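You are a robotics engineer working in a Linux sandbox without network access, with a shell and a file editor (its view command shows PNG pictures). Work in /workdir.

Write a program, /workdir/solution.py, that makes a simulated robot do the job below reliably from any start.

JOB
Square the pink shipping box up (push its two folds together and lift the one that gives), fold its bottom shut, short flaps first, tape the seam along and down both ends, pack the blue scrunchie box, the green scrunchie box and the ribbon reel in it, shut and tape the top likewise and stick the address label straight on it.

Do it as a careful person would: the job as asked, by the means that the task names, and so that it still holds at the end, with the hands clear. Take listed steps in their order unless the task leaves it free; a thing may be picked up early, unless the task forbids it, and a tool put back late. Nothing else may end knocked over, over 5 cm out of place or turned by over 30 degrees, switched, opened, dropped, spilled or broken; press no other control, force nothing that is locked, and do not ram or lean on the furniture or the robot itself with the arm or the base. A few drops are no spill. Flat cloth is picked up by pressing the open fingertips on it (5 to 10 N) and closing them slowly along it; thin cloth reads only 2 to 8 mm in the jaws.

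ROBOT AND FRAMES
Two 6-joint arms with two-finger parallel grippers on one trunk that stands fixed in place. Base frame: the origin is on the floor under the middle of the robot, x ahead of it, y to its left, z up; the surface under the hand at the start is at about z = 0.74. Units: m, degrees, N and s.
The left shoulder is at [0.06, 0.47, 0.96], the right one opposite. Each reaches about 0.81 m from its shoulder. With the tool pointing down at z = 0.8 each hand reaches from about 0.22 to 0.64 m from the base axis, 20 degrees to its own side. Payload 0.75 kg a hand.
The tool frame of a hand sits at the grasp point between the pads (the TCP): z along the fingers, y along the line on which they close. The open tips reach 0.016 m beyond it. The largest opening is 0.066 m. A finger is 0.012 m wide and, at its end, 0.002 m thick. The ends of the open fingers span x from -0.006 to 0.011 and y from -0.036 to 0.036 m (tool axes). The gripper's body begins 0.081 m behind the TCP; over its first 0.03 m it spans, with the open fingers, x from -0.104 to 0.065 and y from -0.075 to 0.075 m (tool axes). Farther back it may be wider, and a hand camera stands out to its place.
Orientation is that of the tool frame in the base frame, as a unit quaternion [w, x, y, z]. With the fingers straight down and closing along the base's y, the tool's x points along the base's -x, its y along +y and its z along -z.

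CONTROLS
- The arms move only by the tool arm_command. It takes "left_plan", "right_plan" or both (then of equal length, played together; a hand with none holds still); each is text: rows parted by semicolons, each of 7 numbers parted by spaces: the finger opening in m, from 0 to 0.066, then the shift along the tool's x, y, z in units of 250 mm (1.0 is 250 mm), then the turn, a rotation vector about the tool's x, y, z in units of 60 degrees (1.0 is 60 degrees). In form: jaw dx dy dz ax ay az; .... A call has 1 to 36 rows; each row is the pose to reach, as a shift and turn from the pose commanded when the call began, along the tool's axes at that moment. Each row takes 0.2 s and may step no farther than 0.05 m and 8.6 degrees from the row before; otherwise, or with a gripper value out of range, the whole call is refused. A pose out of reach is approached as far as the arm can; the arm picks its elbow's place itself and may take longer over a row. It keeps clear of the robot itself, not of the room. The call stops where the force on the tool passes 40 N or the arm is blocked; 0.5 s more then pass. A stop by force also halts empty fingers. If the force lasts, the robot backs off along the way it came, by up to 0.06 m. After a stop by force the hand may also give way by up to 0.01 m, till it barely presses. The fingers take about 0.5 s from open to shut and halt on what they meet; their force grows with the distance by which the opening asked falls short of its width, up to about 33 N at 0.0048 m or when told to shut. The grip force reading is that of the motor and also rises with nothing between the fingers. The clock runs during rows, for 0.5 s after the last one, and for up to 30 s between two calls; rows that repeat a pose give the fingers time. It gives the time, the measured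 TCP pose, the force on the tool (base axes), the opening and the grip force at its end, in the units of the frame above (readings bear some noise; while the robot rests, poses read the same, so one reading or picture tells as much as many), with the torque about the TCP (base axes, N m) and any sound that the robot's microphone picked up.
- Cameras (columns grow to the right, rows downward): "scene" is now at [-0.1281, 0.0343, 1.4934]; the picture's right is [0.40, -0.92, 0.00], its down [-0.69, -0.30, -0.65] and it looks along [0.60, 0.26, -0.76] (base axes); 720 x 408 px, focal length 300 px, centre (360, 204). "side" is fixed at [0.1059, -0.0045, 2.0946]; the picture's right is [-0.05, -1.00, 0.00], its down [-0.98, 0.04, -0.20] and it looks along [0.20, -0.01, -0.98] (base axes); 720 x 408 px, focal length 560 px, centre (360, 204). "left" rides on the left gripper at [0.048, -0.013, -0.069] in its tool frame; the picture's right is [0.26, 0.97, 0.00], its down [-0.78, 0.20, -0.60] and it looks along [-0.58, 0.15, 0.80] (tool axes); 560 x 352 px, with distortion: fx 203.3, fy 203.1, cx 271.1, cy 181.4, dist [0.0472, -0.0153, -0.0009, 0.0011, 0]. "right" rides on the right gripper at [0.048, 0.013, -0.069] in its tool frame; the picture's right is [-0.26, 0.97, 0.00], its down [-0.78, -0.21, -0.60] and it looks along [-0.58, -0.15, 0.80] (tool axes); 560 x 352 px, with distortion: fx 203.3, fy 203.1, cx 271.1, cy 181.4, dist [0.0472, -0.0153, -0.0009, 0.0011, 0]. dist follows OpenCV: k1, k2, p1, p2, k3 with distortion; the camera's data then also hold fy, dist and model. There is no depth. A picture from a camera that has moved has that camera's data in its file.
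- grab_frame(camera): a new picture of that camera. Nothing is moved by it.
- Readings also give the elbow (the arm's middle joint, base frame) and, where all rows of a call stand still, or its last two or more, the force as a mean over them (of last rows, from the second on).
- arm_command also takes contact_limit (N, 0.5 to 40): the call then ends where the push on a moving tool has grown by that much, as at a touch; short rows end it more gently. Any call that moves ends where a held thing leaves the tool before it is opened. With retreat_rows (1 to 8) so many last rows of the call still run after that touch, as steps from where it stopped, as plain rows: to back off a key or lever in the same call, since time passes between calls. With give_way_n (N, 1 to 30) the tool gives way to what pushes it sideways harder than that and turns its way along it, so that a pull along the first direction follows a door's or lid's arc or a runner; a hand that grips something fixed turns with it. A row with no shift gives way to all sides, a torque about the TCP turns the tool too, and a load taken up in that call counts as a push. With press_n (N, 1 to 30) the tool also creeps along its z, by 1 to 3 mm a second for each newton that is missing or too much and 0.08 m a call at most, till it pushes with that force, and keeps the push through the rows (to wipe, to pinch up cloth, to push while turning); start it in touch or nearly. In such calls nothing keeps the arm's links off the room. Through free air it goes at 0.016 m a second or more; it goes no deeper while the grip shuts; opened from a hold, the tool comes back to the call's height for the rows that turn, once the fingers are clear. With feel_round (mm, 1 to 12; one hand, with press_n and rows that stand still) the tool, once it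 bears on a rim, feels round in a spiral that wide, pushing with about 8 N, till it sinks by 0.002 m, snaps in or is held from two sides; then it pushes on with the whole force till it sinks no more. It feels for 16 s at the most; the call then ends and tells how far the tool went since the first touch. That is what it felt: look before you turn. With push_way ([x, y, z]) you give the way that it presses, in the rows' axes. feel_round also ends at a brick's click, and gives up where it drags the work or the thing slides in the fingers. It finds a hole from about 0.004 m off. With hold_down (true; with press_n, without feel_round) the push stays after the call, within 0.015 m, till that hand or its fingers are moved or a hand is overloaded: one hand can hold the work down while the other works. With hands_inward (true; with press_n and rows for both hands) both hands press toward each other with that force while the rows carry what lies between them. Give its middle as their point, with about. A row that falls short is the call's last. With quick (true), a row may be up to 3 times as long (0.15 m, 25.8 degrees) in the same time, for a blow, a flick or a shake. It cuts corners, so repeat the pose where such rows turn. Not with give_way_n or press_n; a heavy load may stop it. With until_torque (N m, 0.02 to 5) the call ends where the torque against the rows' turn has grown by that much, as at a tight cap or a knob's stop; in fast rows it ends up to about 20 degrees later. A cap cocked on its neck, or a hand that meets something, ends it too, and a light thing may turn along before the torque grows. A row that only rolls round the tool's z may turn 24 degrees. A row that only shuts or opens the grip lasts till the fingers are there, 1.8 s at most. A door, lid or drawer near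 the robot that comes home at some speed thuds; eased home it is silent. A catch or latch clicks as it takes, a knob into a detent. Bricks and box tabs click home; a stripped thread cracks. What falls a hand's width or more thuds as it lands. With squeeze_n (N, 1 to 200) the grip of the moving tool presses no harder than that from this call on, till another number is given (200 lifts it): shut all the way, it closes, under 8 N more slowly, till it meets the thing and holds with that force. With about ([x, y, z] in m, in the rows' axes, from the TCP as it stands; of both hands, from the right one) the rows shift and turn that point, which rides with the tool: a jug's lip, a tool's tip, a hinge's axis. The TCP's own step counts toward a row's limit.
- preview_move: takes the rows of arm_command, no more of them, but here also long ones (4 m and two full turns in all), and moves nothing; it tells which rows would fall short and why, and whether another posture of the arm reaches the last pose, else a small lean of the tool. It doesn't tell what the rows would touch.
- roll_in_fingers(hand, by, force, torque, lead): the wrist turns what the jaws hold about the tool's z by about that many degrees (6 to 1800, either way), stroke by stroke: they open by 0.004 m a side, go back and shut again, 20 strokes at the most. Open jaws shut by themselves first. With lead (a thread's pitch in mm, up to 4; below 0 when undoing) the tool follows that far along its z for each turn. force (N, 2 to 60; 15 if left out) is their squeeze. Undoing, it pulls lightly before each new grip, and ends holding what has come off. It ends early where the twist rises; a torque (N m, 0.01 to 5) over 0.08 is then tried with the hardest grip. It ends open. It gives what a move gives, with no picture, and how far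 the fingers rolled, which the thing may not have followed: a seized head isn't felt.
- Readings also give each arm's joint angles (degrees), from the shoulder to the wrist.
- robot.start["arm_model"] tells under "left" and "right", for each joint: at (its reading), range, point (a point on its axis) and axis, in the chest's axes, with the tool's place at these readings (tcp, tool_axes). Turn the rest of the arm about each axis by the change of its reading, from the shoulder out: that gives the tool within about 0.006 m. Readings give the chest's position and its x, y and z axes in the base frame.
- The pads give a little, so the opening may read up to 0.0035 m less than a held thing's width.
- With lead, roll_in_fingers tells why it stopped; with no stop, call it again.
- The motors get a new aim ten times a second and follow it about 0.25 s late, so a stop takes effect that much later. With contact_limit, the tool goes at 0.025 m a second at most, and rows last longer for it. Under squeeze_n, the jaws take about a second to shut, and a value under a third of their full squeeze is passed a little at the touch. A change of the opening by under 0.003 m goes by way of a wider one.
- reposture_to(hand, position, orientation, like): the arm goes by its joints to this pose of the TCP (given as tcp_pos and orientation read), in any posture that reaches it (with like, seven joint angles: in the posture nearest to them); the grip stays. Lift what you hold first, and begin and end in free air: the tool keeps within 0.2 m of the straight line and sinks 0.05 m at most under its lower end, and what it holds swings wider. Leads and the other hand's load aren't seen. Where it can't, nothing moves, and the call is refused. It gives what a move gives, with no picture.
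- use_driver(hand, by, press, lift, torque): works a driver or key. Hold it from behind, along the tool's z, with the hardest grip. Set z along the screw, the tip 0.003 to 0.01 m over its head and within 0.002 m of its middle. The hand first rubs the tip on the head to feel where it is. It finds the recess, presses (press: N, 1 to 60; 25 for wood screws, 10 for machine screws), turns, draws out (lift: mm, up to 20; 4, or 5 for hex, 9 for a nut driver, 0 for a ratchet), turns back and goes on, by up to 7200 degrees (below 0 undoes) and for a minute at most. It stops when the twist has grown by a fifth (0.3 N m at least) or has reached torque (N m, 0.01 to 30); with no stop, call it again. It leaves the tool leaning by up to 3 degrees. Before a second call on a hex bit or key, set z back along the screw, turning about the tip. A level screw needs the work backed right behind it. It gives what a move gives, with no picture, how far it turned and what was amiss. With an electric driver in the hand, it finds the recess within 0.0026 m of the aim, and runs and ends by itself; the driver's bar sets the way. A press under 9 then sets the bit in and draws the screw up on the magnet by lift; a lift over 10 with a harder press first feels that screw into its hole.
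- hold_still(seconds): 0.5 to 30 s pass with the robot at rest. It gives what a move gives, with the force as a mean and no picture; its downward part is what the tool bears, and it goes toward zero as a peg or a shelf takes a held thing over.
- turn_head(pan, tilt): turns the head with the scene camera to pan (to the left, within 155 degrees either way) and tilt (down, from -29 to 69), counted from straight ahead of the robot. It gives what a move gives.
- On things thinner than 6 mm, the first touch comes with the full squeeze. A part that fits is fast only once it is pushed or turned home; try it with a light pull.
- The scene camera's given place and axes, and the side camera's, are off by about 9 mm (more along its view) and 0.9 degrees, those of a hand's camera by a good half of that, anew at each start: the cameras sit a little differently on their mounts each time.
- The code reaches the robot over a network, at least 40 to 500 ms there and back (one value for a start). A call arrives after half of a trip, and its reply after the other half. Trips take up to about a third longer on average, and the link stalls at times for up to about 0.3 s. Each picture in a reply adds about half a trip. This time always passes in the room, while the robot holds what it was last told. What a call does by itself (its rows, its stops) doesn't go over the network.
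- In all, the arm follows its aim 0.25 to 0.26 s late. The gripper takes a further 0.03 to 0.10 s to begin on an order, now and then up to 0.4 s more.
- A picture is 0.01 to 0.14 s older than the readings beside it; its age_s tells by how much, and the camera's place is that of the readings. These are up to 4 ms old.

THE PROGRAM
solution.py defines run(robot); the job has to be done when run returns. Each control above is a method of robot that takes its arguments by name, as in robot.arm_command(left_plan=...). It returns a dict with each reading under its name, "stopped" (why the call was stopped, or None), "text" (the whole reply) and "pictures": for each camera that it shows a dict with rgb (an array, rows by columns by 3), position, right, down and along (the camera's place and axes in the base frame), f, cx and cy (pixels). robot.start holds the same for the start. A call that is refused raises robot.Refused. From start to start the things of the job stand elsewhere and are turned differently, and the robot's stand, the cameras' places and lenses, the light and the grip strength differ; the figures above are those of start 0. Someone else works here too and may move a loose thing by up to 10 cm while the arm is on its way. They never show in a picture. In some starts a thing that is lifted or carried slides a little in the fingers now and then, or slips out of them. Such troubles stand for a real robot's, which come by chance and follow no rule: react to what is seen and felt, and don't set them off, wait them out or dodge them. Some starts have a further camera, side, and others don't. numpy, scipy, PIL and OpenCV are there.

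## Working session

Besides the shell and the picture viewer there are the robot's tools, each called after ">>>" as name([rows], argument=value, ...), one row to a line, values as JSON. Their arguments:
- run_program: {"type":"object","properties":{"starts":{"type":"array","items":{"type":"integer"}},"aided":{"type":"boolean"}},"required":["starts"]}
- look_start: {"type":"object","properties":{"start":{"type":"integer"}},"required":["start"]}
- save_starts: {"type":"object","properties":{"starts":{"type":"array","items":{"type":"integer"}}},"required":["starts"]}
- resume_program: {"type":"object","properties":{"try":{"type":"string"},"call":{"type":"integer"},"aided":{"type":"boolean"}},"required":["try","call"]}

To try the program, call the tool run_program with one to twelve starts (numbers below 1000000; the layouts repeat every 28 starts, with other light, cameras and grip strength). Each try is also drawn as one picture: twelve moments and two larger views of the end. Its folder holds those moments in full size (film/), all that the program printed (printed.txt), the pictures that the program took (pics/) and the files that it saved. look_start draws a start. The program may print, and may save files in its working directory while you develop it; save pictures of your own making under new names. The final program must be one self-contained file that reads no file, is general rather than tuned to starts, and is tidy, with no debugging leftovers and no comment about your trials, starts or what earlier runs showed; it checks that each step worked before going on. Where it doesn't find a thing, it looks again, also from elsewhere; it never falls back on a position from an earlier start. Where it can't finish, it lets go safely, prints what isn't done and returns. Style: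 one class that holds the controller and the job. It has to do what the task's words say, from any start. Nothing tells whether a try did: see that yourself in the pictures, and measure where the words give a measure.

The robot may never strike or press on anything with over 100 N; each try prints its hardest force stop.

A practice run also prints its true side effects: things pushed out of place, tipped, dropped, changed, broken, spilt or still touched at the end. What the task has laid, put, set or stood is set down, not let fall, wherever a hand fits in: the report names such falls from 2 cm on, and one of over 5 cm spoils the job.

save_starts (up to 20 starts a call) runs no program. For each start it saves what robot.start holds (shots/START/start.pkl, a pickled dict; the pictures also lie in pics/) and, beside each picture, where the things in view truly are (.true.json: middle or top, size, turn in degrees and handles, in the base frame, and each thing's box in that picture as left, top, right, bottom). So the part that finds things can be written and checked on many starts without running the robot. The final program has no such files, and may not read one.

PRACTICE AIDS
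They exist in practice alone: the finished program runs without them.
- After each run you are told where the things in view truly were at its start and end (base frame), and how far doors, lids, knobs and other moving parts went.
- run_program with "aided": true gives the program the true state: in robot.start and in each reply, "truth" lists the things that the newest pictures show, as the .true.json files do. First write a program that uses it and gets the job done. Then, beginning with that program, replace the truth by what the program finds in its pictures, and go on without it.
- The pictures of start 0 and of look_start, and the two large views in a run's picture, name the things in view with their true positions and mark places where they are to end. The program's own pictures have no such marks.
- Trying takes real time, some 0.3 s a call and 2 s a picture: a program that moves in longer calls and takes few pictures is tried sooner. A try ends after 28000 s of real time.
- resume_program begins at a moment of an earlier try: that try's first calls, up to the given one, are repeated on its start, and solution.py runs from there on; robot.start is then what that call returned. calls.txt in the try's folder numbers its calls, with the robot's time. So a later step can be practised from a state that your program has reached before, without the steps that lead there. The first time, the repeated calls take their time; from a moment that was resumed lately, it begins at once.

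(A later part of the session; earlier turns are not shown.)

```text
truly, parts that move: pink shipping box left bottom flap turns from 90 (shut) to 0 (open) degrees: 0 at the start, -0.2 to 141.2 on the way, 89.8 at the end; pink shipping box left wall turns from 90 (shut) to 0 (open) degrees: 2 at the start, 2 to 135 on the way, 91.7 at the end; pink shipping box back wall turns from 90 (shut) to 0 (open) degrees: 178 at the start, 45 to 178 on the way, 88.3 at the end; pink shipping box back top flap turns from 90 (shut) to 0 (open) degrees: 0 at the start, -0.7 to 11.3 on the way, 1.5 at the end; pink shipping box front top flap turns from 90 (shut) to 0 (open) degrees: 0 at the start, -2.5 to 1.6 on the way, -0.6 at the end; pink shipping box left top flap turns from 90 (shut) to 0 (open) degrees: 0 at the start, -0.5 to 10 on the way, 1.4 at the end; pink shipping box back bottom flap turns from 90 (shut) to 0 (open) degrees: 0 at the start, -9.4 to 90.3 on the way, 90.1 at the end; pink shipping box front bottom flap turns from 90 (shut) to 0 (open) degrees: 0 at the start, -0.4 to 90.3 on the way, 90.1 at the end
Try 1: the green box did not stay in the left hand, or it met something.
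Try 1: the box did not stay between the hands.
Try 1: the blue box did not stay in the left hand, or it met something.
Try 2: the blue box did not stay in the left hand, or it met something.
Try 3: the blue box did not stay in the left hand, or it met something.
Try 4: the blue box did not stay in the left hand, or it met something.
Stopped, as the blue box did not stay in the left hand, or it met something. Not done: packing the blue box, packing the green box, packing the reel, shutting its top, taping its top, labelling it.

start 367: the program ran to its end; ended at 797 s after 309 calls; force stops 0; side effects: none; picture: runs/099_start367/film.png
truly, at the start (base frame, m): pink shipping box middle [0.402, 0.024, 0.742], turned -85.0 degrees; scrunchie box middle [0.341, 0.204, 0.757], turned -80.0 degrees; pink shipping box inside top [0.36, 0.02, 0.818], turned -85.0 degrees; scrunchie box middle [0.426, 0.267, 0.757], turned -85.0 degrees; ribbon reel middle [0.524, 0.184, 0.753], turned -153.0 degrees; address label middle [0.596, 0.204, 0.816], turned -77.0 degrees; yellow rag middle [0.544, 0.608, 0.863], its own corners [[0.454, 0.68, 0.863], [0.472, 0.523, 0.863], [0.628, 0.538, 0.866], [0.611, 0.694, 0.863]], 100% lying open; pink shipping box left bottom flap middle [0.317, 0.047, 0.748], turned to 0.0 degrees (shut 90.0, open 0.0); label feeder middle [0.647, 0.216, 0.777], turned -77.0 degrees; pink shipping box front bottom flap middle [0.316, 0.016, 0.742], turned to 0.0 degrees (shut 90.0, open 0.0); desk lamp middle [0.701, 0.48, 1.088], turned -90.0 degrees; pink shipping box back bottom flap middle [0.328, -0.133, 0.751], turned to 0.0 degrees (shut 90.0, open 0.0); pink shipping box left wall middle [0.399, 0.054, 0.748],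 turned to 2.0 degrees (shut 90.0, open 0.0); pink shipping box back wall middle [0.414, -0.126, 0.751], turned to 178.0 degrees (shut 90.0, open 0.0); desk lamp switch middle [0.773, 0.433, 0.882], slid to -0.0 (shut 0.0, open 0.002); pink shipping box left top flap middle [0.481, 0.06, 0.748], turned to 0.0 degrees (shut 90.0, open 0.0)
truly, at the end (base frame, m): pink shipping box middle [0.43, -0.174, 0.79], turned -65.0 degrees; scrunchie box middle [0.391, -0.24, 0.764], turned 25.0 degrees; scrunchie box middle [0.358, -0.171, 0.764], turned -158.0 degrees; ribbon reel middle [0.386, -0.195, 0.794], turned -130.0 degrees; address label middle [0.332, -0.22, 0.84], turned -156.0 degrees; pink shipping box right top flap middle [0.389, -0.27, 0.834], turned to 90.0 degrees (shut 90.0, open 0.0); pink shipping box back top flap middle [0.326, -0.224, 0.838], turned to 90.3 degrees (shut 90.0, open 0.0); pink shipping box right wall middle [0.405, -0.304, 0.79], turned to 88.8 degrees (shut 90.0, open 0.0); pink shipping box back wall middle [0.291, -0.24, 0.79], turned to 91.2 degrees (shut 90.0, open 0.0); pink shipping box front top flap middle [0.395, -0.189, 0.838], turned to 90.2 degrees (shut 90.0, open 0.0); pink shipping box left top flap middle [0.333, -0.144, 0.834], turned to 90.0 degrees (shut 90.0, open 0.0); red tape gun middle [0.457, -0.415, 0.769], turned 11.0 degrees; pink shipping box back bottom flap middle [0.326, -0.224, 0.742], turned to 90.0 degrees (shut 90.0, open 0.0); pink shipping box left wall middle [0.316, -0.11, 0.79], turned to 88.8 degrees (shut 90.0, open 0.0); yellow rag middle [0.544, 0.608, 0.863], its own corners [[0.454, 0.68, 0.863], [0.472, 0.523, 0.863], [0.628, 0.538, 0.866], [0.611, 0.694, 0.863]], 100% lying open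; pink shipping box front bottom flap middle [0.395, -0.189, 0.742], turned to 90.0 degrees (shut 90.0, open 0.0)
truly, parts that move: pink shipping box left bottom flap turns from 90 (shut) to 0 (open) degrees: 0 at the start, 0 to 135.5 on the way, 89.7 at the end; pink shipping box front bottom flap turns from 90 (shut) to 0 (open) degrees: 0 at the start, -0.5 to 90.3 on the way, 90 at the end; pink shipping box back bottom flap turns from 90 (shut) to 0 (open) degrees: 0 at the start, -11.1 to 90.3 on the way, 90 at the end; pink shipping box left wall turns from 90 (shut) to 0 (open) degrees: 2 at the start, 2 to 135 on the way, 88.8 at the end; pink shipping box back wall turns from 90 (shut) to 0 (open) degrees: 178 at the start, 45 to 178 on the way, 91.2 at the end; desk lamp switch slides from 0 (shut) to 2 (open) mm: -0 at the start, -0 to -0 on the way, -0 at the end; pink shipping box left top flap turns from 90 (shut) to 0 (open) degrees: 0 at the start, -0.6 to 129.4 on the way, 90 at the end; pink shipping box front top flap turns from 90 (shut) to 0 (open) degrees: 0 at the start, -0.6 to 90.3 on the way, 90.2 at the end
The box is packed, taped and labelled.

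start 368: the program ran to its end; ended at 854 s after 325 calls; force stops 0; side effects: none; picture: runs/099_start368/film.png
truly, at the start (base frame, m): pink shipping box middle [0.353, -0.172, 0.742], turned -67.0 degrees; scrunchie box middle [0.274, 0.073, 0.757], turned -84.0 degrees; pink shipping box inside top [0.315, -0.188, 0.818], turned -67.0 degrees; scrunchie box middle [0.41, 0.104, 0.757], turned -25.0 degrees; ribbon reel middle [0.443, 0.205, 0.753], turned 32.0 degrees; address label middle [0.558, 0.116, 0.816], turned -87.0 degrees; pink shipping box left wall middle [0.342, -0.144, 0.748], turned to 2.0 degrees (shut 90.0, open 0.0); pink shipping box left bottom flap middle [0.266, -0.176, 0.748], turned to 0.0 degrees (shut 90.0, open 0.0); pink shipping box front bottom flap middle [0.274, -0.205, 0.742], turned to 0.0 degrees (shut 90.0, open 0.0); pink shipping box left top flap middle [0.418, -0.112, 0.748], turned to 0.0 degrees (shut 90.0, open 0.0); pink shipping box front top flap middle [0.433, -0.138, 0.742], turned to 0.0 degrees (shut 90.0, open 0.0); pink shipping box back wall middle [0.412, -0.31, 0.751], turned to 178.0 degrees (shut 90.0, open 0.0); pink shipping box back bottom flap middle [0.332, -0.343, 0.751], turned to 0.0 degrees (shut 90.0, open 0.0); pink shipping box back top flap middle [0.491, -0.276, 0.751], turned to 0.0 degrees (shut 90.0, open 0.0); label feeder middle [0.611, 0.12, 0.777], turned -87.0 degrees
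truly, at the end (base frame, m): pink shipping box middle [0.421, -0.161, 0.79], turned -65.0 degrees; scrunchie box middle [0.383, -0.225, 0.764], turned 26.0 degrees; pink shipping box inside top [0.351, -0.193, 0.748], turned -65.0 degrees; scrunchie box middle [0.346, -0.158, 0.764], turned 22.0 degrees; ribbon reel middle [0.376, -0.181, 0.794], turned 77.0 degrees; address label middle [0.324, -0.201, 0.84], turned -154.0 degrees; pink shipping box right top flap middle [0.38, -0.255, 0.834], turned to 90.0 degrees (shut 90.0, open 0.0); pink shipping box back top flap middle [0.315, -0.208, 0.838], turned to 90.3 degrees (shut 90.0, open 0.0); pink shipping box right wall middle [0.396, -0.29, 0.79], turned to 90.5 degrees (shut 90.0, open 0.0); pink shipping box back wall middle [0.281, -0.224, 0.79], turned to 89.5 degrees (shut 90.0, open 0.0); pink shipping box front top flap middle [0.386, -0.177, 0.838], turned to 90.2 degrees (shut 90.0, open 0.0); pink shipping box left top flap middle [0.322, -0.131, 0.834], turned to 90.0 degrees (shut 90.0, open 0.0); pink shipping box back bottom flap middle [0.315, -0.208, 0.742], turned to 90.0 degrees (shut 90.0, open 0.0); red tape gun middle [0.483, -0.49, 0.769], turned 19.0 degrees; yellow rag middle [0.543, 0.558, 0.863], its own corners [[0.454, 0.63, 0.863], [0.472, 0.473, 0.863], [0.628, 0.488, 0.866], [0.611, 0.644, 0.863]], 100% lying open; pink shipping box front bottom flap middle [0.386, -0.177, 0.742], turned to 90.0 degrees (shut 90.0, open 0.0)
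truly, parts that move: pink shipping box left wall turns from 90 (shut) to 0 (open) degrees: 2 at the start, 2 to 135 on the way, 90.5 at the end; pink shipping box left bottom flap turns from 90 (shut) to 0 (open) degrees: 0 at the start, 0 to 138.9 on the way, 89.7 at the end; pink shipping box front bottom flap turns from 90 (shut) to 0 (open) degrees: 0 at the start, -0.6 to 90.4 on the way, 90 at the end; pink shipping box left top flap turns from 90 (shut) to 0 (open) degrees: 0 at the start, -0.4 to 129 on the way, 90 at the end; pink shipping box front top flap turns from 90 (shut) to 0 (open) degrees: 0 at the start, -0.4 to 90.3 on the way, 90.2 at the end; pink shipping box back wall turns from 90 (shut) to 0 (open) degrees: 178 at the start, 45 to 178 on the way, 89.5 at the end; pink shipping box back bottom flap turns from 90 (shut) to 0 (open) degrees: 0 at the start, -9.7 to 90.4 on the way, 90 at the end; pink shipping box back top flap turns from 90 (shut) to 0 (open) degrees: 0 at the start, -1.2 to 90.3 on the way, 90.3 at the end
The box is packed, taped and labelled.

start 370: the program ran to its end; ended at 840 s after 337 calls; force stops 0; side effects: none; picture: runs/099_start370/film.png
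truly, at the start (base frame, m): pink shipping box middle [0.346, -0.219, 0.742], turned -104.0 degrees; scrunchie box middle [0.394, 0.119, 0.757], turned -20.0 degrees; pink shipping box inside top [0.305, -0.209, 0.818], turned -104.0 degrees; scrunchie box middle [0.325, 0.001, 0.757], turned 60.0 degrees; ribbon reel middle [0.431, -0.018, 0.753], turned 142.0 degrees; address label middle [0.53, 0.082, 0.816], turned -90.0 degrees; pink shipping box back top flap middle [0.395, -0.385, 0.751], turned to 0.0 degrees (shut 90.0, open 0.0); pink shipping box back wall middle [0.311, -0.365, 0.751], turned to 178.0 degrees (shut 90.0, open 0.0); pink shipping box front top flap middle [0.43, -0.239, 0.742], turned to 0.0 degrees (shut 90.0, open 0.0); pink shipping box left top flap middle [0.433, -0.209, 0.748], turned to 0.0 degrees (shut 90.0, open 0.0); red tape gun middle [0.451, -0.553, 0.769], turned 10.0 degrees; pink shipping box back bottom flap middle [0.227, -0.344, 0.751], turned to 0.0 degrees (shut 90.0, open 0.0); shipping box leaflet middle [0.634, -0.228, 0.873], turned -88.0 degrees; pink shipping box left wall middle [0.353, -0.19, 0.748], turned to 2.0 degrees (shut 90.0, open 0.0); pink shipping box front bottom flap middle [0.262, -0.199, 0.742], turned to 0.0 degrees (shut 90.0, open 0.0); pink shipping box left bottom flap middle [0.273, -0.17, 0.748], turned to 0.0 degrees (shut 90.0, open 0.0)
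truly, at the end (base frame, m): pink shipping box middle [0.42, -0.16, 0.79], turned -66.0 degrees; scrunchie box middle [0.384, -0.224, 0.764], turned 24.0 degrees; pink shipping box inside top [0.35, -0.191, 0.748], turned -66.0 degrees; scrunchie box middle [0.349, -0.158, 0.764], turned -155.0 degrees; ribbon reel middle [0.374, -0.179, 0.794], turned 167.0 degrees; address label middle [0.322, -0.201, 0.84], turned -157.0 degrees; pink shipping box right top flap middle [0.378, -0.256, 0.834], turned to 90.0 degrees (shut 90.0, open 0.0); pink shipping box back top flap middle [0.316, -0.21, 0.838], turned to 90.3 degrees (shut 90.0, open 0.0); pink shipping box right wall middle [0.395, -0.29, 0.79], turned to 88.9 degrees (shut 90.0, open 0.0); yellow rag middle [0.493, 0.508, 0.863], its own corners [[0.404, 0.58, 0.863], [0.422, 0.423, 0.863], [0.578, 0.438, 0.866], [0.561, 0.594, 0.863]], 100% lying open; pink shipping box back wall middle [0.281, -0.225, 0.79], turned to 91.1 degrees (shut 90.0, open 0.0); pink shipping box front top flap middle [0.385, -0.176, 0.838], turned to 90.2 degrees (shut 90.0, open 0.0); pink shipping box left top flap middle [0.323, -0.13, 0.834], turned to 90.0 degrees (shut 90.0, open 0.0); pink shipping box back bottom flap middle [0.316, -0.21, 0.742], turned to 90.0 degrees (shut 90.0, open 0.0); red tape gun middle [0.453, -0.551, 0.769], turned 10.0 degrees; pink shipping box front bottom flap middle [0.385, -0.176, 0.742], turned to 90.0 degrees (shut 90.0, open 0.0)
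truly, parts that move: pink shipping box back top flap turns from 90 (shut) to 0 (open) degrees: 0 at the start, -2.6 to 90.3 on the way, 90.3 at the end; pink shipping box back wall turns from 90 (shut) to 0 (open) degrees: 178 at the start, 45 to 178 on the way, 91.1 at the end; pink shipping box front top flap turns from 90 (shut) to 0 (open) degrees: 0 at the start, -0.2 to 90.3 on the way, 90.2 at the end; pink shipping box left top flap turns from 90 (shut) to 0 (open) degrees: 0 at the start, -0.4 to 126.4 on the way, 90 at the end; pink shipping box back bottom flap turns from 90 (shut) to 0 (open) degrees: 0 at the start, -10.2 to 90.3 on the way, 90 at the end; pink shipping box left wall turns from 90 (shut) to 0 (open) degrees: 2 at the start, 2 to 135 on the way, 88.9 at the end; pink shipping box front bottom flap turns from 90 (shut) to 0 (open) degrees: 0 at the start, -0.6 to 90.3 on the way, 90 at the end; pink shipping box left bottom flap turns from 90 (shut) to 0 (open) degrees: 0 at the start, -0.3 to 139 on the way, 89.7 at the end
The box is packed, taped and labelled.

start 372: the program ran to its end; ended at 689 s after 266 calls; force stops 0; side effects: none; picture: runs/099_start372/film.png
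truly, at the start (base frame, m): pink shipping box middle [0.417, -0.193, 0.742], turned -90.0 degrees; scrunchie box middle [0.335, 0.12, 0.757], turned 90.0 degrees; pink shipping box inside top [0.375, -0.193, 0.818], turned -90.0 degrees; scrunchie box middle [0.463, 0.136, 0.757], turned -70.0 degrees; ribbon reel middle [0.458, -0.046, 0.753], turned 25.0 degrees; address label middle [0.58, 0.082, 0.816], turned -90.0 degrees; pink shipping box left bottom flap middle [0.335, -0.163, 0.748], turned to 0.0 degrees (shut 90.0, open 0.0); pink shipping box left wall middle [0.417, -0.163, 0.748], turned to 2.0 degrees (shut 90.0, open 0.0); pink shipping box front bottom flap middle [0.331, -0.193, 0.742], turned to 0.0 degrees (shut 90.0, open 0.0); pink shipping box left top flap middle [0.499, -0.163, 0.748], turned to 0.0 degrees (shut 90.0, open 0.0); pink shipping box back bottom flap middle [0.331, -0.343, 0.751], turned to 0.0 degrees (shut 90.0, open 0.0); pink shipping box back wall middle [0.417, -0.343, 0.751], turned to 178.0 degrees (shut 90.0, open 0.0); pink shipping box front top flap middle [0.503, -0.193, 0.742], turned to 0.0 degrees (shut 90.0, open 0.0); pink shipping box back top flap middle [0.503, -0.343, 0.751], turned to 0.0 degrees (shut 90.0, open 0.0); label feeder middle [0.633, 0.082, 0.777], turned -90.0 degrees; shipping box leaflet middle [0.766, -0.238, 0.873], turned -90.0 degrees
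truly, at the end (base frame, m): pink shipping box middle [0.34, -0.105, 0.79], turned -84.0 degrees; scrunchie box middle [0.281, -0.156, 0.764], turned -173.0 degrees; pink shipping box inside top [0.264, -0.114, 0.748], turned -84.0 degrees; scrunchie box middle [0.45, 0.131, 0.757], turned -72.0 degrees; ribbon reel middle [0.247, 0.205, 0.753], turned -96.0 degrees; address label middle [0.58, 0.082, 0.816], turned -90.0 degrees; pink shipping box right top flap middle [0.276, -0.221, 0.872], turned to -1.1 degrees (shut 90.0, open 0.0); pink shipping box right wall middle [0.276, -0.221, 0.79], turned to 89.5 degrees (shut 90.0, open 0.0); pink shipping box back top flap middle [0.187, -0.124, 0.876], turned to -1.3 degrees (shut 90.0, open 0.0); pink shipping box front top flap middle [0.339, -0.105, 0.876], turned to 1.4 degrees (shut 90.0, open 0.0); yellow rag middle [0.544, 0.508, 0.863], its own corners [[0.454, 0.58, 0.863], [0.472, 0.423, 0.863], [0.628, 0.438, 0.866], [0.611, 0.594, 0.863]], 100% lying open; red tape gun middle [0.448, -0.57, 0.769], turned 10.0 degrees; pink shipping box right bottom flap middle [0.271, -0.183, 0.746], turned to 89.8 degrees (shut 90.0, open 0.0); pink shipping box back wall middle [0.187, -0.124, 0.79], turned to 90.5 degrees (shut 90.0, open 0.0); pink shipping box left top flap middle [0.252, -0.008, 0.872], turned to -1.0 degrees (shut 90.0, open 0.0); pink shipping box back bottom flap middle [0.225, -0.119, 0.742], turned to 90.0 degrees (shut 90.0, open 0.0)
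truly, parts that move: pink shipping box left bottom flap turns from 90 (shut) to 0 (open) degrees: 0 at the start, -0.2 to 142.1 on the way, 89.8 at the end; pink shipping box left wall turns from 90 (shut) to 0 (open) degrees: 2 at the start, 2 to 135 on the way, 89.5 at the end; pink shipping box front bottom flap turns from 90 (shut) to 0 (open) degrees: 0 at the start, -0.4 to 90.3 on the way, 90.1 at the end; pink shipping box left top flap turns from 90 (shut) to 0 (open) degrees: 0 at the start, -1.3 to 0 on the way, -1 at the end; pink shipping box back bottom flap turns from 90 (shut) to 0 (open) degrees: 0 at the start, -10.3 to 90.3 on the way, 90 at the end; pink shipping box back wall turns from 90 (shut) to 0 (open) degrees: 178 at the start, 45 to 178 on the way, 90.5 at the end; pink shipping box front top flap turns from 90 (shut) to 0 (open) degrees: 0 at the start, -0.3 to 10.8 on the way, 1.4 at the end; pink shipping box back top flap turns from 90 (shut) to 0 (open) degrees: 0 at the start, -1.3 to 5.4 on the way, -1.3 at the end
Try 1: the left hand cannot reach [ 0.268 -0.087  0.9  ].
Try 2: the left hand cannot reach [ 0.282 -0.084  0.912].
Try 3: the left hand cannot reach [ 0.281 -0.084  0.912].
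Try 4: the left hand cannot reach [ 0.282 -0.084  0.912].
Stopped, as the left hand cannot reach [ 0.282 -0.084  0.912]. Not done: packing the green box, packing the reel, shutting its top, taping its top, labelling it.

start 373: the program ran to its end; ended at 806 s after 326 calls; force stops 0; side effects: none; picture: runs/099_start373/film.png
truly, at the start (base frame, m): pink shipping box middle [0.36, -0.153, 0.742], turned -82.0 degrees; scrunchie box middle [0.282, 0.148, 0.757], turned -79.0 degrees; pink shipping box inside top [0.319, -0.159, 0.818], turned -82.0 degrees; scrunchie box middle [0.376, 0.165, 0.757], turned -84.0 degrees; ribbon reel middle [0.404, 0.048, 0.753], turned 36.0 degrees; address label middle [0.577, 0.107, 0.816], turned -62.0 degrees; pink shipping box left wall middle [0.356, -0.123, 0.748], turned to 2.0 degrees (shut 90.0, open 0.0); pink shipping box left bottom flap middle [0.274, -0.134, 0.748], turned to 0.0 degrees (shut 90.0, open 0.0); pink shipping box front bottom flap middle [0.275, -0.165, 0.742], turned to 0.0 degrees (shut 90.0, open 0.0); pink shipping box left top flap middle [0.438, -0.112, 0.748], turned to 0.0 degrees (shut 90.0, open 0.0); pink shipping box front top flap middle [0.446, -0.141, 0.742], turned to 0.0 degrees (shut 90.0, open 0.0); pink shipping box back wall middle [0.381, -0.301, 0.751], turned to 178.0 degrees (shut 90.0, open 0.0); pink shipping box back bottom flap middle [0.295, -0.313, 0.751], turned to 0.0 degrees (shut 90.0, open 0.0); pink shipping box back top flap middle [0.466, -0.289, 0.751], turned to 0.0 degrees (shut 90.0, open 0.0); label feeder middle [0.623, 0.132, 0.777], turned -62.0 degrees
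truly, at the end (base frame, m): pink shipping box middle [0.424, -0.164, 0.79], turned -68.0 degrees; scrunchie box middle [0.383, -0.236, 0.764], turned -159.0 degrees; scrunchie box middle [0.359, -0.165, 0.763], turned 22.0 degrees; ribbon reel middle [0.383, -0.189, 0.794], turned 118.0 degrees; address label middle [0.322, -0.207, 0.84], turned -158.0 degrees; pink shipping box right top flap middle [0.378, -0.26, 0.834], turned to 90.0 degrees (shut 90.0, open 0.0); pink shipping box back top flap middle [0.319, -0.213, 0.838], turned to 90.3 degrees (shut 90.0, open 0.0); pink shipping box right wall middle [0.393, -0.295, 0.79], turned to 87.5 degrees (shut 90.0, open 0.0); pink shipping box back wall middle [0.283, -0.227, 0.79], turned to 92.5 degrees (shut 90.0, open 0.0); pink shipping box front top flap middle [0.388, -0.178, 0.838], turned to 90.2 degrees (shut 90.0, open 0.0); red tape gun middle [0.417, -0.494, 0.769], turned 19.0 degrees; pink shipping box left top flap middle [0.329, -0.131, 0.834], turned to 90.0 degrees (shut 90.0, open 0.0); pink shipping box back bottom flap middle [0.319, -0.213, 0.742], turned to 90.0 degrees (shut 90.0, open 0.0); yellow rag middle [0.544, 0.558, 0.863], its own corners [[0.454, 0.63, 0.863], [0.472, 0.473, 0.863], [0.628, 0.488, 0.866], [0.611, 0.644, 0.863]], 100% lying open; pink shipping box front bottom flap middle [0.388, -0.178, 0.742], turned to 90.0 degrees (shut 90.0, open 0.0); pink shipping box left wall middle [0.314, -0.096, 0.79], turned to 87.5 degrees (shut 90.0, open 0.0)
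truly, parts that move: pink shipping box left wall turns from 90 (shut) to 0 (open) degrees: 2 at the start, 2 to 135 on the way, 87.5 at the end; pink shipping box left bottom flap turns from 90 (shut) to 0 (open) degrees: 0 at the start, -0.3 to 137.3 on the way, 89.7 at the end; pink shipping box front bottom flap turns from 90 (shut) to 0 (open) degrees: 0 at the start, -1.4 to 90.3 on the way, 90 at the end; pink shipping box left top flap turns from 90 (shut) to 0 (open) degrees: 0 at the start, -0.5 to 128.5 on the way, 90 at the end; pink shipping box front top flap turns from 90 (shut) to 0 (open) degrees: 0 at the start, -0.5 to 90.3 on the way, 90.2 at the end; pink shipping box back wall turns from 90 (shut) to 0 (open) degrees: 178 at the start, 45 to 178 on the way, 92.5 at the end; pink shipping box back bottom flap turns from 90 (shut) to 0 (open) degrees: 0 at the start, -9.6 to 90.3 on the way, 90 at the end; pink shipping box back top flap turns from 90 (shut) to 0 (open) degrees: 0 at the start, -2.5 to 90.3 on the way, 90.3 at the end
The box is packed, taped and labelled.

start 374: the program ran to its end; ended at 839 s after 344 calls; force stops 0; side effects: none; picture: runs/099_start374/film.png
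truly, at the start (base frame, m): pink shipping box middle [0.417, -0.143, 0.742], turned -90.0 degrees; scrunchie box middle [0.484, 0.048, 0.757], turned -89.0 degrees; pink shipping box inside top [0.375, -0.143, 0.818], turned -90.0 degrees; scrunchie box middle [0.336, 0.151, 0.757], turned -102.0 degrees; ribbon reel middle [0.47, 0.216, 0.753], turned 30.0 degrees; address label middle [0.58, 0.132, 0.816], turned -90.0 degrees; pink shipping box back wall middle [0.417, -0.293, 0.751], turned to 178.0 degrees (shut 90.0, open 0.0); pink shipping box back bottom flap middle [0.331, -0.293, 0.751], turned to 0.0 degrees (shut 90.0, open 0.0); pink shipping box left wall middle [0.417, -0.113, 0.748], turned to 2.0 degrees (shut 90.0, open 0.0); pink shipping box front bottom flap middle [0.331, -0.143, 0.742], turned to 0.0 degrees (shut 90.0, open 0.0); pink shipping box back top flap middle [0.503, -0.293, 0.751], turned to 0.0 degrees (shut 90.0, open 0.0); pink shipping box left bottom flap middle [0.335, -0.113, 0.748], turned to 0.0 degrees (shut 90.0, open 0.0); pink shipping box front top flap middle [0.503, -0.143, 0.742], turned to 0.0 degrees (shut 90.0, open 0.0); pink shipping box left top flap middle [0.499, -0.113, 0.748], turned to 0.0 degrees (shut 90.0, open 0.0); red tape gun middle [0.441, -0.519, 0.769], turned 10.0 degrees; shipping box leaflet middle [0.766, -0.188, 0.873], turned -90.0 degrees
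truly, at the end (base frame, m): pink shipping box middle [0.423, -0.174, 0.79], turned -64.0 degrees; scrunchie box middle [0.386, -0.244, 0.764], turned 26.0 degrees; pink shipping box inside top [0.354, -0.208, 0.748], turned -64.0 degrees; scrunchie box middle [0.353, -0.174, 0.764], turned 24.0 degrees; ribbon reel middle [0.382, -0.201, 0.794], turned 55.0 degrees; address label middle [0.328, -0.22, 0.84], turned -156.0 degrees; pink shipping box right top flap middle [0.383, -0.272, 0.834], turned to 89.8 degrees (shut 90.0, open 0.0); pink shipping box back top flap middle [0.32, -0.228, 0.838], turned to 90.1 degrees (shut 90.0, open 0.0); pink shipping box right wall middle [0.4, -0.306, 0.79], turned to 88.5 degrees (shut 90.0, open 0.0); pink shipping box back wall middle [0.286, -0.244, 0.79], turned to 91.5 degrees (shut 90.0, open 0.0); pink shipping box front top flap middle [0.388, -0.191, 0.838], turned to 90.0 degrees (shut 90.0, open 0.0); pink shipping box left top flap middle [0.325, -0.147, 0.834], turned to 89.8 degrees (shut 90.0, open 0.0); red tape gun middle [0.449, -0.519, 0.769], turned 10.0 degrees; pink shipping box back bottom flap middle [0.32, -0.228, 0.742], turned to 90.0 degrees (shut 90.0, open 0.0); yellow rag middle [0.543, 0.558, 0.863], its own corners [[0.454, 0.63, 0.863], [0.472, 0.473, 0.863], [0.628, 0.488, 0.866], [0.611, 0.644, 0.863]], 100% lying open; pink shipping box left wall middle [0.308, -0.113, 0.79], turned to 88.5 degrees (shut 90.0, open 0.0)
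truly, parts that move: pink shipping box back wall turns from 90 (shut) to 0 (open) degrees: 178 at the start, 45 to 178 on the way, 91.5 at the end; pink shipping box back bottom flap turns from 90 (shut) to 0 (open) degrees: 0 at the start, -11.2 to 90.3 on the way, 90 at the end; pink shipping box left wall turns from 90 (shut) to 0 (open) degrees: 2 at the start, 2 to 135 on the way, 88.5 at the end; pink shipping box front bottom flap turns from 90 (shut) to 0 (open) degrees: 0 at the start, -0.4 to 90.3 on the way, 90 at the end; pink shipping box back top flap turns from 90 (shut) to 0 (open) degrees: 0 at the start, -3.4 to 90.3 on the way, 90.1 at the end; pink shipping box left bottom flap turns from 90 (shut) to 0 (open) degrees: 0 at the start, 0 to 137.8 on the way, 89.7 at the end; pink shipping box front top flap turns from 90 (shut) to 0 (open) degrees: 0 at the start, 0 to 90.1 on the way, 90 at the end; pink shipping box left top flap turns from 90 (shut) to 0 (open) degrees: 0 at the start, -1.4 to 130.6 on the way, 89.8 at the end
Try 1: the tape gun did not stay in the right hand, or it met something.
The box is packed, taped and labelled.

start 378: the program ran to its end; ended at 1019 s after 346 calls; force stops 0; side effects: none; picture: runs/099_start378/film.png
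truly, at the start (base frame, m): pink shipping box middle [0.337, -0.16, 0.742], turned -62.0 degrees; scrunchie box middle [0.293, 0.055, 0.757], turned 128.0 degrees; pink shipping box inside top [0.3, -0.179, 0.818], turned -62.0 degrees; scrunchie box middle [0.485, 0.033, 0.757], turned 5.0 degrees; ribbon reel middle [0.456, 0.222, 0.753], turned 177.0 degrees; address label middle [0.564, 0.145, 0.816], turned -62.0 degrees; pink shipping box left wall middle [0.323, -0.133, 0.748], turned to 2.0 degrees (shut 90.0, open 0.0); pink shipping box left bottom flap middle [0.251, -0.171, 0.748], turned to 0.0 degrees (shut 90.0, open 0.0); pink shipping box front bottom flap middle [0.261, -0.2, 0.742], turned to 0.0 degrees (shut 90.0, open 0.0); pink shipping box left top flap middle [0.396, -0.094, 0.748], turned to 0.0 degrees (shut 90.0, open 0.0); pink shipping box front top flap middle [0.414, -0.119, 0.742], turned to 0.0 degrees (shut 90.0, open 0.0); pink shipping box back wall middle [0.407, -0.292, 0.751], turned to 178.0 degrees (shut 90.0, open 0.0); pink shipping box back bottom flap middle [0.331, -0.332, 0.751], turned to 0.0 degrees (shut 90.0, open 0.0); pink shipping box back top flap middle [0.484, -0.252, 0.751], turned to 0.0 degrees (shut 90.0, open 0.0); label feeder middle [0.61, 0.17, 0.777], turned -62.0 degrees; shipping box leaflet middle [0.682, -0.166, 0.873], turned -92.0 degrees
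truly, at the end (base frame, m): pink shipping box middle [0.435, -0.172, 0.79], turned -65.0 degrees; scrunchie box middle [0.4, -0.239, 0.764], turned -153.0 degrees; scrunchie box middle [0.364, -0.167, 0.764], turned 23.0 degrees; ribbon reel middle [0.393, -0.189, 0.794], turned -161.0 degrees; address label middle [0.337, -0.217, 0.84], turned -155.0 degrees; pink shipping box right top flap middle [0.394, -0.265, 0.834], turned to 89.9 degrees (shut 90.0, open 0.0); pink shipping box back top flap middle [0.33, -0.219, 0.838], turned to 90.2 degrees (shut 90.0, open 0.0); pink shipping box right wall middle [0.41, -0.3, 0.79], turned to 90.6 degrees (shut 90.0, open 0.0); pink shipping box back wall middle [0.295, -0.235, 0.79], turned to 89.4 degrees (shut 90.0, open 0.0); pink shipping box front top flap middle [0.401, -0.188, 0.838], turned to 90.2 degrees (shut 90.0, open 0.0); pink shipping box left top flap middle [0.336, -0.141, 0.834], turned to 89.9 degrees (shut 90.0, open 0.0); yellow rag middle [0.543, 0.558, 0.863], its own corners [[0.454, 0.63, 0.863], [0.472, 0.473, 0.863], [0.628, 0.488, 0.866], [0.611, 0.644, 0.863]], 100% lying open; pink shipping box back bottom flap middle [0.33, -0.219, 0.742], turned to 90.0 degrees (shut 90.0, open 0.0); red tape gun middle [0.53, -0.49, 0.769], turned 4.0 degrees; pink shipping box front bottom flap middle [0.401, -0.188, 0.742], turned to 90.0 degrees (shut 90.0, open 0.0); pink shipping box left wall middle [0.32, -0.106, 0.79], turned to 90.6 degrees (shut 90.0, open 0.0)
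truly, parts that move: pink shipping box left wall turns from 90 (shut) to 0 (open) degrees: 2 at the start, 2 to 135 on the way, 90.6 at the end; pink shipping box left bottom flap turns from 90 (shut) to 0 (open) degrees: 0 at the start, 0 to 134.3 on the way, 89.7 at the end; pink shipping box front bottom flap turns from 90 (shut) to 0 (open) degrees: 0 at the start, -0.4 to 90.3 on the way, 90 at the end; pink shipping box left top flap turns from 90 (shut) to 0 (open) degrees: 0 at the start, -0.5 to 125.6 on the way, 89.9 at the end; pink shipping box front top flap turns from 90 (shut) to 0 (open) degrees: 0 at the start, -1.1 to 90.3 on the way, 90.2 at the end; pink shipping box back wall turns from 90 (shut) to 0 (open) degrees: 178 at the start, 45 to 178 on the way, 89.4 at the end; pink shipping box back bottom flap turns from 90 (shut) to 0 (open) degrees: 0 at the start, -10.8 to 90.3 on the way, 90 at the end; pink shipping box back top flap turns from 90 (shut) to 0 (open) degrees: 0 at the start, -2.2 to 90.3 on the way, 90.2 at the end
The box is packed, taped and labelled.

start 380: the program ran to its end; ended at 916 s after 352 calls; force stops 0; side effects: none; picture: runs/099_start380/film.png
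truly, at the start (base frame, m): pink shipping box middle [0.385, -0.291, 0.742], turned -82.0 degrees; scrunchie box middle [0.358, 0.086, 0.757], turned -165.0 degrees; pink shipping box inside top [0.344, -0.297, 0.818], turned -82.0 degrees; scrunchie box middle [0.452, -0.058, 0.757], turned -103.0 degrees; ribbon reel middle [0.303, -0.107, 0.753], turned 104.0 degrees; address label middle [0.545, 0.022, 0.816], turned -71.0 degrees; yellow rag middle [0.543, 0.458, 0.863], its own corners [[0.454, 0.53, 0.863], [0.472, 0.373, 0.863], [0.628, 0.388, 0.866], [0.611, 0.544, 0.863]], 100% lying open; pink shipping box back bottom flap middle [0.321, -0.451, 0.751], turned to 0.0 degrees (shut 90.0, open 0.0); pink shipping box back wall middle [0.407, -0.439, 0.751], turned to 178.0 degrees (shut 90.0, open 0.0); pink shipping box front bottom flap middle [0.3, -0.303, 0.742], turned to 0.0 degrees (shut 90.0, open 0.0); pink shipping box left bottom flap middle [0.299, -0.273, 0.748], turned to 0.0 degrees (shut 90.0, open 0.0); pink shipping box left wall middle [0.381, -0.261, 0.748], turned to 2.0 degrees (shut 90.0, open 0.0); pink shipping box back top flap middle [0.492, -0.427, 0.751], turned to 0.0 degrees (shut 90.0, open 0.0); pink shipping box front top flap middle [0.471, -0.279, 0.742], turned to 0.0 degrees (shut 90.0, open 0.0); pink shipping box left top flap middle [0.463, -0.249, 0.748], turned to 0.0 degrees (shut 90.0, open 0.0); red tape gun middle [0.473, -0.603, 0.769], turned 17.0 degrees
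truly, at the end (base frame, m): pink shipping box middle [0.43, -0.164, 0.79], turned -66.0 degrees; scrunchie box middle [0.391, -0.231, 0.764], turned -157.0 degrees; pink shipping box inside top [0.36, -0.195, 0.748], turned -66.0 degrees; scrunchie box middle [0.364, -0.164, 0.764], turned -157.0 degrees; ribbon reel middle [0.387, -0.186, 0.794], turned -172.0 degrees; address label middle [0.33, -0.2, 0.84], turned -154.0 degrees; pink shipping box right top flap middle [0.388, -0.259, 0.834], turned to 90.0 degrees (shut 90.0, open 0.0); pink shipping box back top flap middle [0.325, -0.214, 0.838], turned to 90.3 degrees (shut 90.0, open 0.0); pink shipping box right wall middle [0.404, -0.294, 0.79], turned to 88.8 degrees (shut 90.0, open 0.0); pink shipping box back wall middle [0.291, -0.229, 0.79], turned to 91.2 degrees (shut 90.0, open 0.0); yellow rag middle [0.543, 0.458, 0.863], its own corners [[0.454, 0.53, 0.863], [0.472, 0.373, 0.863], [0.628, 0.388, 0.866], [0.611, 0.544, 0.863]], 100% lying open; pink shipping box front top flap middle [0.395, -0.179, 0.838], turned to 90.2 degrees (shut 90.0, open 0.0); pink shipping box left top flap middle [0.333, -0.134, 0.834], turned to 90.0 degrees (shut 90.0, open 0.0); pink shipping box back bottom flap middle [0.325, -0.214, 0.742], turned to 90.0 degrees (shut 90.0, open 0.0); red tape gun middle [0.482, -0.597, 0.769], turned 17.0 degrees; pink shipping box front bottom flap middle [0.395, -0.179, 0.742], turned to 90.0 degrees (shut 90.0, open 0.0)
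truly, parts that move: pink shipping box back bottom flap turns from 90 (shut) to 0 (open) degrees: 0 at the start, -10.1 to 90.3 on the way, 90 at the end; pink shipping box back wall turns from 90 (shut) to 0 (open) degrees: 178 at the start, 45 to 178 on the way, 91.2 at the end; pink shipping box front bottom flap turns from 90 (shut) to 0 (open) degrees: 0 at the start, -0.8 to 90.3 on the way, 90 at the end; pink shipping box left bottom flap turns from 90 (shut) to 0 (open) degrees: 0 at the start, -1.4 to 125.7 on the way, 89.7 at the end; pink shipping box left wall turns from 90 (shut) to 0 (open) degrees: 2 at the start, 2 to 135 on the way, 88.8 at the end; pink shipping box back top flap turns from 90 (shut) to 0 (open) degrees: 0 at the start, -1.5 to 90.3 on the way, 90.3 at the end; pink shipping box front top flap turns from 90 (shut) to 0 (open) degrees: 0 at the start, 0 to 90.3 on the way, 90.2 at the end; pink shipping box left top flap turns from 90 (shut) to 0 (open) degrees: 0 at the start, -0.5 to 124.2 on the way, 90 at the end
Try 1: the fingers missed the blue box.
The box is packed, taped and labelled.

start 388: the program ran to its end; ended at 945 s after 347 calls; force stops 0; side effects: none; picture: runs/099_start388/film.png
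truly, at the start (base frame, m): pink shipping box middle [0.347, -0.151, 0.742], turned -86.0 degrees; scrunchie box middle [0.295, 0.054, 0.757], turned 103.0 degrees; pink shipping box inside top [0.305, -0.154, 0.818], turned -86.0 degrees; scrunchie box middle [0.363, 0.217, 0.757], turned 163.0 degrees; ribbon reel middle [0.402, 0.046, 0.753], turned 134.0 degrees; address label middle [0.535, 0.17, 0.816], turned -81.0 degrees; label feeder middle [0.588, 0.179, 0.777], turned -81.0 degrees; pink shipping box left wall middle [0.345, -0.121, 0.748], turned to 2.0 degrees (shut 90.0, open 0.0); pink shipping box left bottom flap middle [0.262, -0.127, 0.748], turned to 0.0 degrees (shut 90.0, open 0.0); pink shipping box left top flap middle [0.427, -0.115, 0.748], turned to 0.0 degrees (shut 90.0, open 0.0); pink shipping box front bottom flap middle [0.261, -0.158, 0.742], turned to 0.0 degrees (shut 90.0, open 0.0); pink shipping box front top flap middle [0.433, -0.145, 0.742], turned to 0.0 degrees (shut 90.0, open 0.0); pink shipping box back wall middle [0.358, -0.301, 0.751], turned to 178.0 degrees (shut 90.0, open 0.0); pink shipping box back bottom flap middle [0.272, -0.307, 0.751], turned to 0.0 degrees (shut 90.0, open 0.0); pink shipping box back top flap middle [0.444, -0.294, 0.751], turned to 0.0 degrees (shut 90.0, open 0.0); desk lamp middle [0.651, 0.43, 1.088], turned -90.0 degrees
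truly, at the end (base frame, m): pink shipping box middle [0.428, -0.162, 0.79], turned -67.0 degrees; scrunchie box middle [0.393, -0.234, 0.764], turned -157.0 degrees; pink shipping box inside top [0.357, -0.192, 0.748], turned -67.0 degrees; scrunchie box middle [0.361, -0.163, 0.763], turned -157.0 degrees; ribbon reel middle [0.381, -0.183, 0.794], turned 157.0 degrees; address label middle [0.323, -0.206, 0.84], turned -158.0 degrees; pink shipping box right top flap middle [0.384, -0.255, 0.834], turned to 89.9 degrees (shut 90.0, open 0.0); pink shipping box back top flap middle [0.322, -0.207, 0.838], turned to 90.2 degrees (shut 90.0, open 0.0); pink shipping box right wall middle [0.399, -0.29, 0.79], turned to 90.0 degrees (shut 90.0, open 0.0); pink shipping box back wall middle [0.286, -0.222, 0.79], turned to 90.0 degrees (shut 90.0, open 0.0); red tape gun middle [0.401, -0.488, 0.769], turned 16.0 degrees; yellow rag middle [0.493, 0.558, 0.863], its own corners [[0.404, 0.63, 0.863], [0.422, 0.473, 0.863], [0.578, 0.488, 0.866], [0.561, 0.644, 0.863]], 100% lying open; pink shipping box front top flap middle [0.393, -0.177, 0.838], turned to 90.2 degrees (shut 90.0, open 0.0); pink shipping box left top flap middle [0.33, -0.129, 0.834], turned to 89.9 degrees (shut 90.0, open 0.0); pink shipping box back bottom flap middle [0.322, -0.207, 0.742], turned to 90.0 degrees (shut 90.0, open 0.0); pink shipping box front bottom flap middle [0.393, -0.177, 0.742], turned to 90.0 degrees (shut 90.0, open 0.0)
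truly, parts that move: pink shipping box left wall turns from 90 (shut) to 0 (open) degrees: 2 at the start, 2 to 135 on the way, 90 at the end; pink shipping box left bottom flap turns from 90 (shut) to 0 (open) degrees: 0 at the start, -0.1 to 133.5 on the way, 89.7 at the end; pink shipping box left top flap turns from 90 (shut) to 0 (open) degrees: 0 at the start, -0.7 to 128.2 on the way, 89.9 at the end; pink shipping box front bottom flap turns from 90 (shut) to 0 (open) degrees: 0 at the start, -0.5 to 90.3 on the way, 90 at the end; pink shipping box front top flap turns from 90 (shut) to 0 (open) degrees: 0 at the start, -1.3 to 90.3 on the way, 90.2 at the end; pink shipping box back wall turns from 90 (shut) to 0 (open) degrees: 178 at the start, 45 to 178 on the way, 90 at the end; pink shipping box back bottom flap turns from 90 (shut) to 0 (open) degrees: 0 at the start, -9.5 to 90.3 on the way, 90 at the end; pink shipping box back top flap turns from 90 (shut) to 0 (open) degrees: 0 at the start, -1.1 to 90.3 on the way, 90.2 at the end
Try 1: the blue box has been moved.
Try 1: the fingers missed the bottom flap.
The box is packed, taped and labelled.
```

```bash
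cd /workdir; cmp solution.py dev/clean3.py && echo same; sed -n '1,62p' dev/p8_pack.py; sed -n '/def frame/,$p' dev/p3_look.py; grep -n "_PLACE\b.*=\|^PACKING\|^HOLDS" dev/p1_see.py dev/p0_head.py; grep -n "def standing_carton" -A22 dev/p1_see.py; for s in 365 372; do ls runs/099_start$s/pics | grep png | tail -32 | tr '\n' ' '; echo; done; awk '{d=$2-t; t=$2; c=($4=="arm_command")?"":substr($4,1,1); if ($1>=195&&$1<=250) printf "%s:%.1f%s ", $1,d,c}' runs/099_start365/calls.txt
```

```text
same

    # ------------------------------------------------------------------ packing and labelling

    def in_box(self, name):
        """Looks into the box; true if the item is there."""
        c, e, n = self.frame()
        self.bring(left=(c - 0.02 * e - 0.02 * n + 0.13 * UP, tool(0.3 * e - UP, x=-n)))
        spots = [c + along * e + across * n - 0.05 * UP for along, across in product(np.arange(-0.1, 0.1, 0.004), np.arange(-0.07, 0.07, 0.004))]
        area = self.look("left").share(THINGS[name][4][0][0], np.array(spots)).sum() * 0.004**2
        self.note("area %.1f" % (1e4 * area))
        return area > 0.0005

    def lower_into_box(self, name):
        """Sets the held item in its place: the scrunchie boxes side by side, the reel on them between the short flaps."""
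        along, across, floor, tilt = {"blue box": (0.04, 0.011, 0.748, 15), "green box": (-0.028, 0.011, 0.748, -7), "reel": (0, 0.025, 0.782, 4)}[name]

        def poses():
            c, e, n = self.frame()
            (p, R), (_, steep) = (self.item_grip(name, c + along * e + across * n, self.box[2] - 90, PACKING, angle) for angle in (tilt, tilt + 15))
            p = p + (floor - TABLE + 0.0007 * abs(tilt)) * UP
            return (vec(*p[:2], 0.97), steep), (vec(*p[:2], 0.9), R), (p + 0.02 * UP, R), (p, R)

        self.bring(left=poses()[0])
        self.see_standing()
        high, inside, low, down = poses()
        self.carry("left", name, 0.02, [high, inside], speed=0.06)
        self.learn("left")
        self.carry("left", name, 0.02, [low, down], speed=0.04)
        self.note("down")
        self.grip("left", 0.061)
        self.carried["left"] = None
        self.go(left=[inside, high], speed=0.08)

    def pack(self, name, attempt):
        if attempt:
            self.see_standing()
            if self.in_box(name):
                return
        self.park("left")
        self.survey(name)
        if not self.packing_grips(name, self.things[name], 0.0):
            plan = self.plan_removal(name, 0)
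            if plan:
                self.remove(name, *plan)
        grips = self.packing_grips(name, self.things[name], -0.005)
        if not grips:
            raise Failed(f"the {name} lies where it cannot be taken for packing")
        with self.holding("left", name, grips[0][1]):
            self.lower_into_box(name)
        if not self.in_box(name):
            raise Failed(f"the {name} is not in the box")
        self.items_note()

    def label_grip(self, middle, yaw, hold, back=0.0, roll=0.0):
        """Pose of the left hand on the near edge of a label that lies there. hold gives the side on which
        it is pinched, how steeply the fingers point down, and how far they are swung round."""
        side, pitch, swing = hold
        ahead, aside = heading(yaw), side * heading(yaw + 90)
        R = tool(cos(pitch) * ahead - sin(pitch) * UP, x=aside) @ rz(roll) @ ry(swing)
        return middle - (PINCH[0] + back) * ahead + PINCH[1] * aside - R @ TIP, R

    def take_label(self, attempt):
    def frame(self):
        """The standing box's middle at the height of its rim, and its long and short axes."""
        return vec(*self.box[:2], self.rim()), heading(self.box[2]), heading(self.box[2] + 90)
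dev/p1_see.py:355:PACKING = (30, 0.023)  # a hand's lean on an item, and how far off the middle it holds it
dev/p1_see.py:356:HOLDS = (PACKING, (15, 0.012), (0, 0), (44, 0.023), (30, 0.04))
dev/p1_see.py:357:FLAT_PLACE = np.array([0.395, -0.18, -79.0])  # the best place to open the box
dev/p1_see.py:358:STANDING_PLACE = np.array([0.38, -0.13, -75.0])
dev/p1_see.py:359:SQUARE_PLACE = np.array([0.355, -0.105, -58.0])
dev/p1_see.py:360:TAPING_PLACE = np.array([0.35, -0.195, -66.0])
dev/p1_see.py:361:PACKING_PLACE = np.array([0.335, -0.075, -90.0])
dev/p1_see.py:364:GUN_PLACE = np.array([0.43, -0.5, 10.0])  # where it is easily taken
54:def standing_carton(place, upright, flaps):
55-    """The box with this middle, yaw and skew, upright on its shut bottom or upside down on its open top;
56-    flaps are the angles of the upper ones: near, right, far and left."""
57-    e, n = heading(place[2]), heading(place[2] + 90)
58-    inward = -n if upright else n
59-    front = vec(*place[:2], 0.7905 if upright else 0.863) - SHORT / 2 * (cos(place[3]) * e + sin(place[3]) * inward)
60-    if upright:
61-        return carton(front, e, inward, place[3], (90,) * 4, flaps[[2, 1, 0, 3]])
62-    return carton(front, e, inward, place[3], flaps)
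63-
64-
65-def footprint(name, place):
66-    """Upright blocks (see gap_to) that enclose a thing."""
67-    parts = {"flat box": [(0, 0, 0.36, 0.246, 0.753)], "reel": [(0, 0, 0.052, 0.052, 0.767)],
68-             "label": [(0.052, 0, 0.118, 0.12, 0.816), (0, 0, 0.06, 0.076, 0.817)],
69-             "gun": [(0.035, 0.008, 0.104, 0.104, 0.798), (-0.089, -0.017, 0.13, 0.026, 0.783), (0.12, -0.03, 0.07, 0.06, 0.798)]}
70-    return [(*(place[:2] + (rz(place[2]) @ vec(u, v, 0))[:2]), place[2], length, width, top)
71-            for u, v, length, width, top in parts.get(name, [(0, 0, 0.105, 0.052, 0.774)])]
72-
73-
74-def item_rim(name, place):
75-    """Points round an item's foot."""
76-    _, _, yaw, length, width, _ = footprint(name, place)[0]
193_scene.png 195_scene.png 200_scene.png 203_scene.png 207_scene.png 222_left.png 223_right.png 225_scene.png 226_scene.png 227_scene.png 229_scene.png 243_scene.png 246_scene.png 257_scene.png 259_scene.png 261_left.png 267_scene.png 278_scene.png 280_left.png 282_scene.png 284_left.png 290_scene.png 301_scene.png 303_left.png 305_scene.png 307_left.png 313_scene.png 324_scene.png 326_left.png 328_scene.png 330_left.png 336_scene.png 
173_scene.png 176_scene.png 180_scene.png 194_left.png 195_right.png 197_scene.png 198_scene.png 199_scene.png 201_scene.png 212_scene.png 214_scene.png 216_left.png 222_scene.png 228_left.png 230_scene.png 232_left.png 238_scene.png 244_scene.png 246_left.png 248_scene.png 250_left.png 256_scene.png 262_scene.png 264_left.png 266_scene.png 268_left.png 274_scene.png 280_scene.png 282_left.png 284_scene.png 286_left.png 292_scene.png 
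195:0.2g 196:1.8 197:2.3 198:5.7 199:5.9 200:2.0 201:1.8 202:1.9 203:0.9r 204:0.8r 205:7.1 206:6.1 207:6.2 208:0.2g 209:8.9 210:6.7 211:0.1g 212:2.7 213:2.3 214:5.7 215:5.7 216:1.6 217:3.3 218:7.0 219:6.3 220:6.2 221:0.2g 222:1.0 223:0.2g 224:3.3 225:0.2g 226:1.2 227:2.6 228:1.8 229:1.4 230:4.9 231:0.2g 232:3.8 233:2.0 234:1.1 235:1.5r 236:6.1 237:1.9 238:1.3 239:1.2 240:0.9r 241:3.1 242:0.2g 243:4.7 244:0.2g 245:4.8 246:0.1g 247:3.4 248:0.2g 249:1.1 250:2.6 
```

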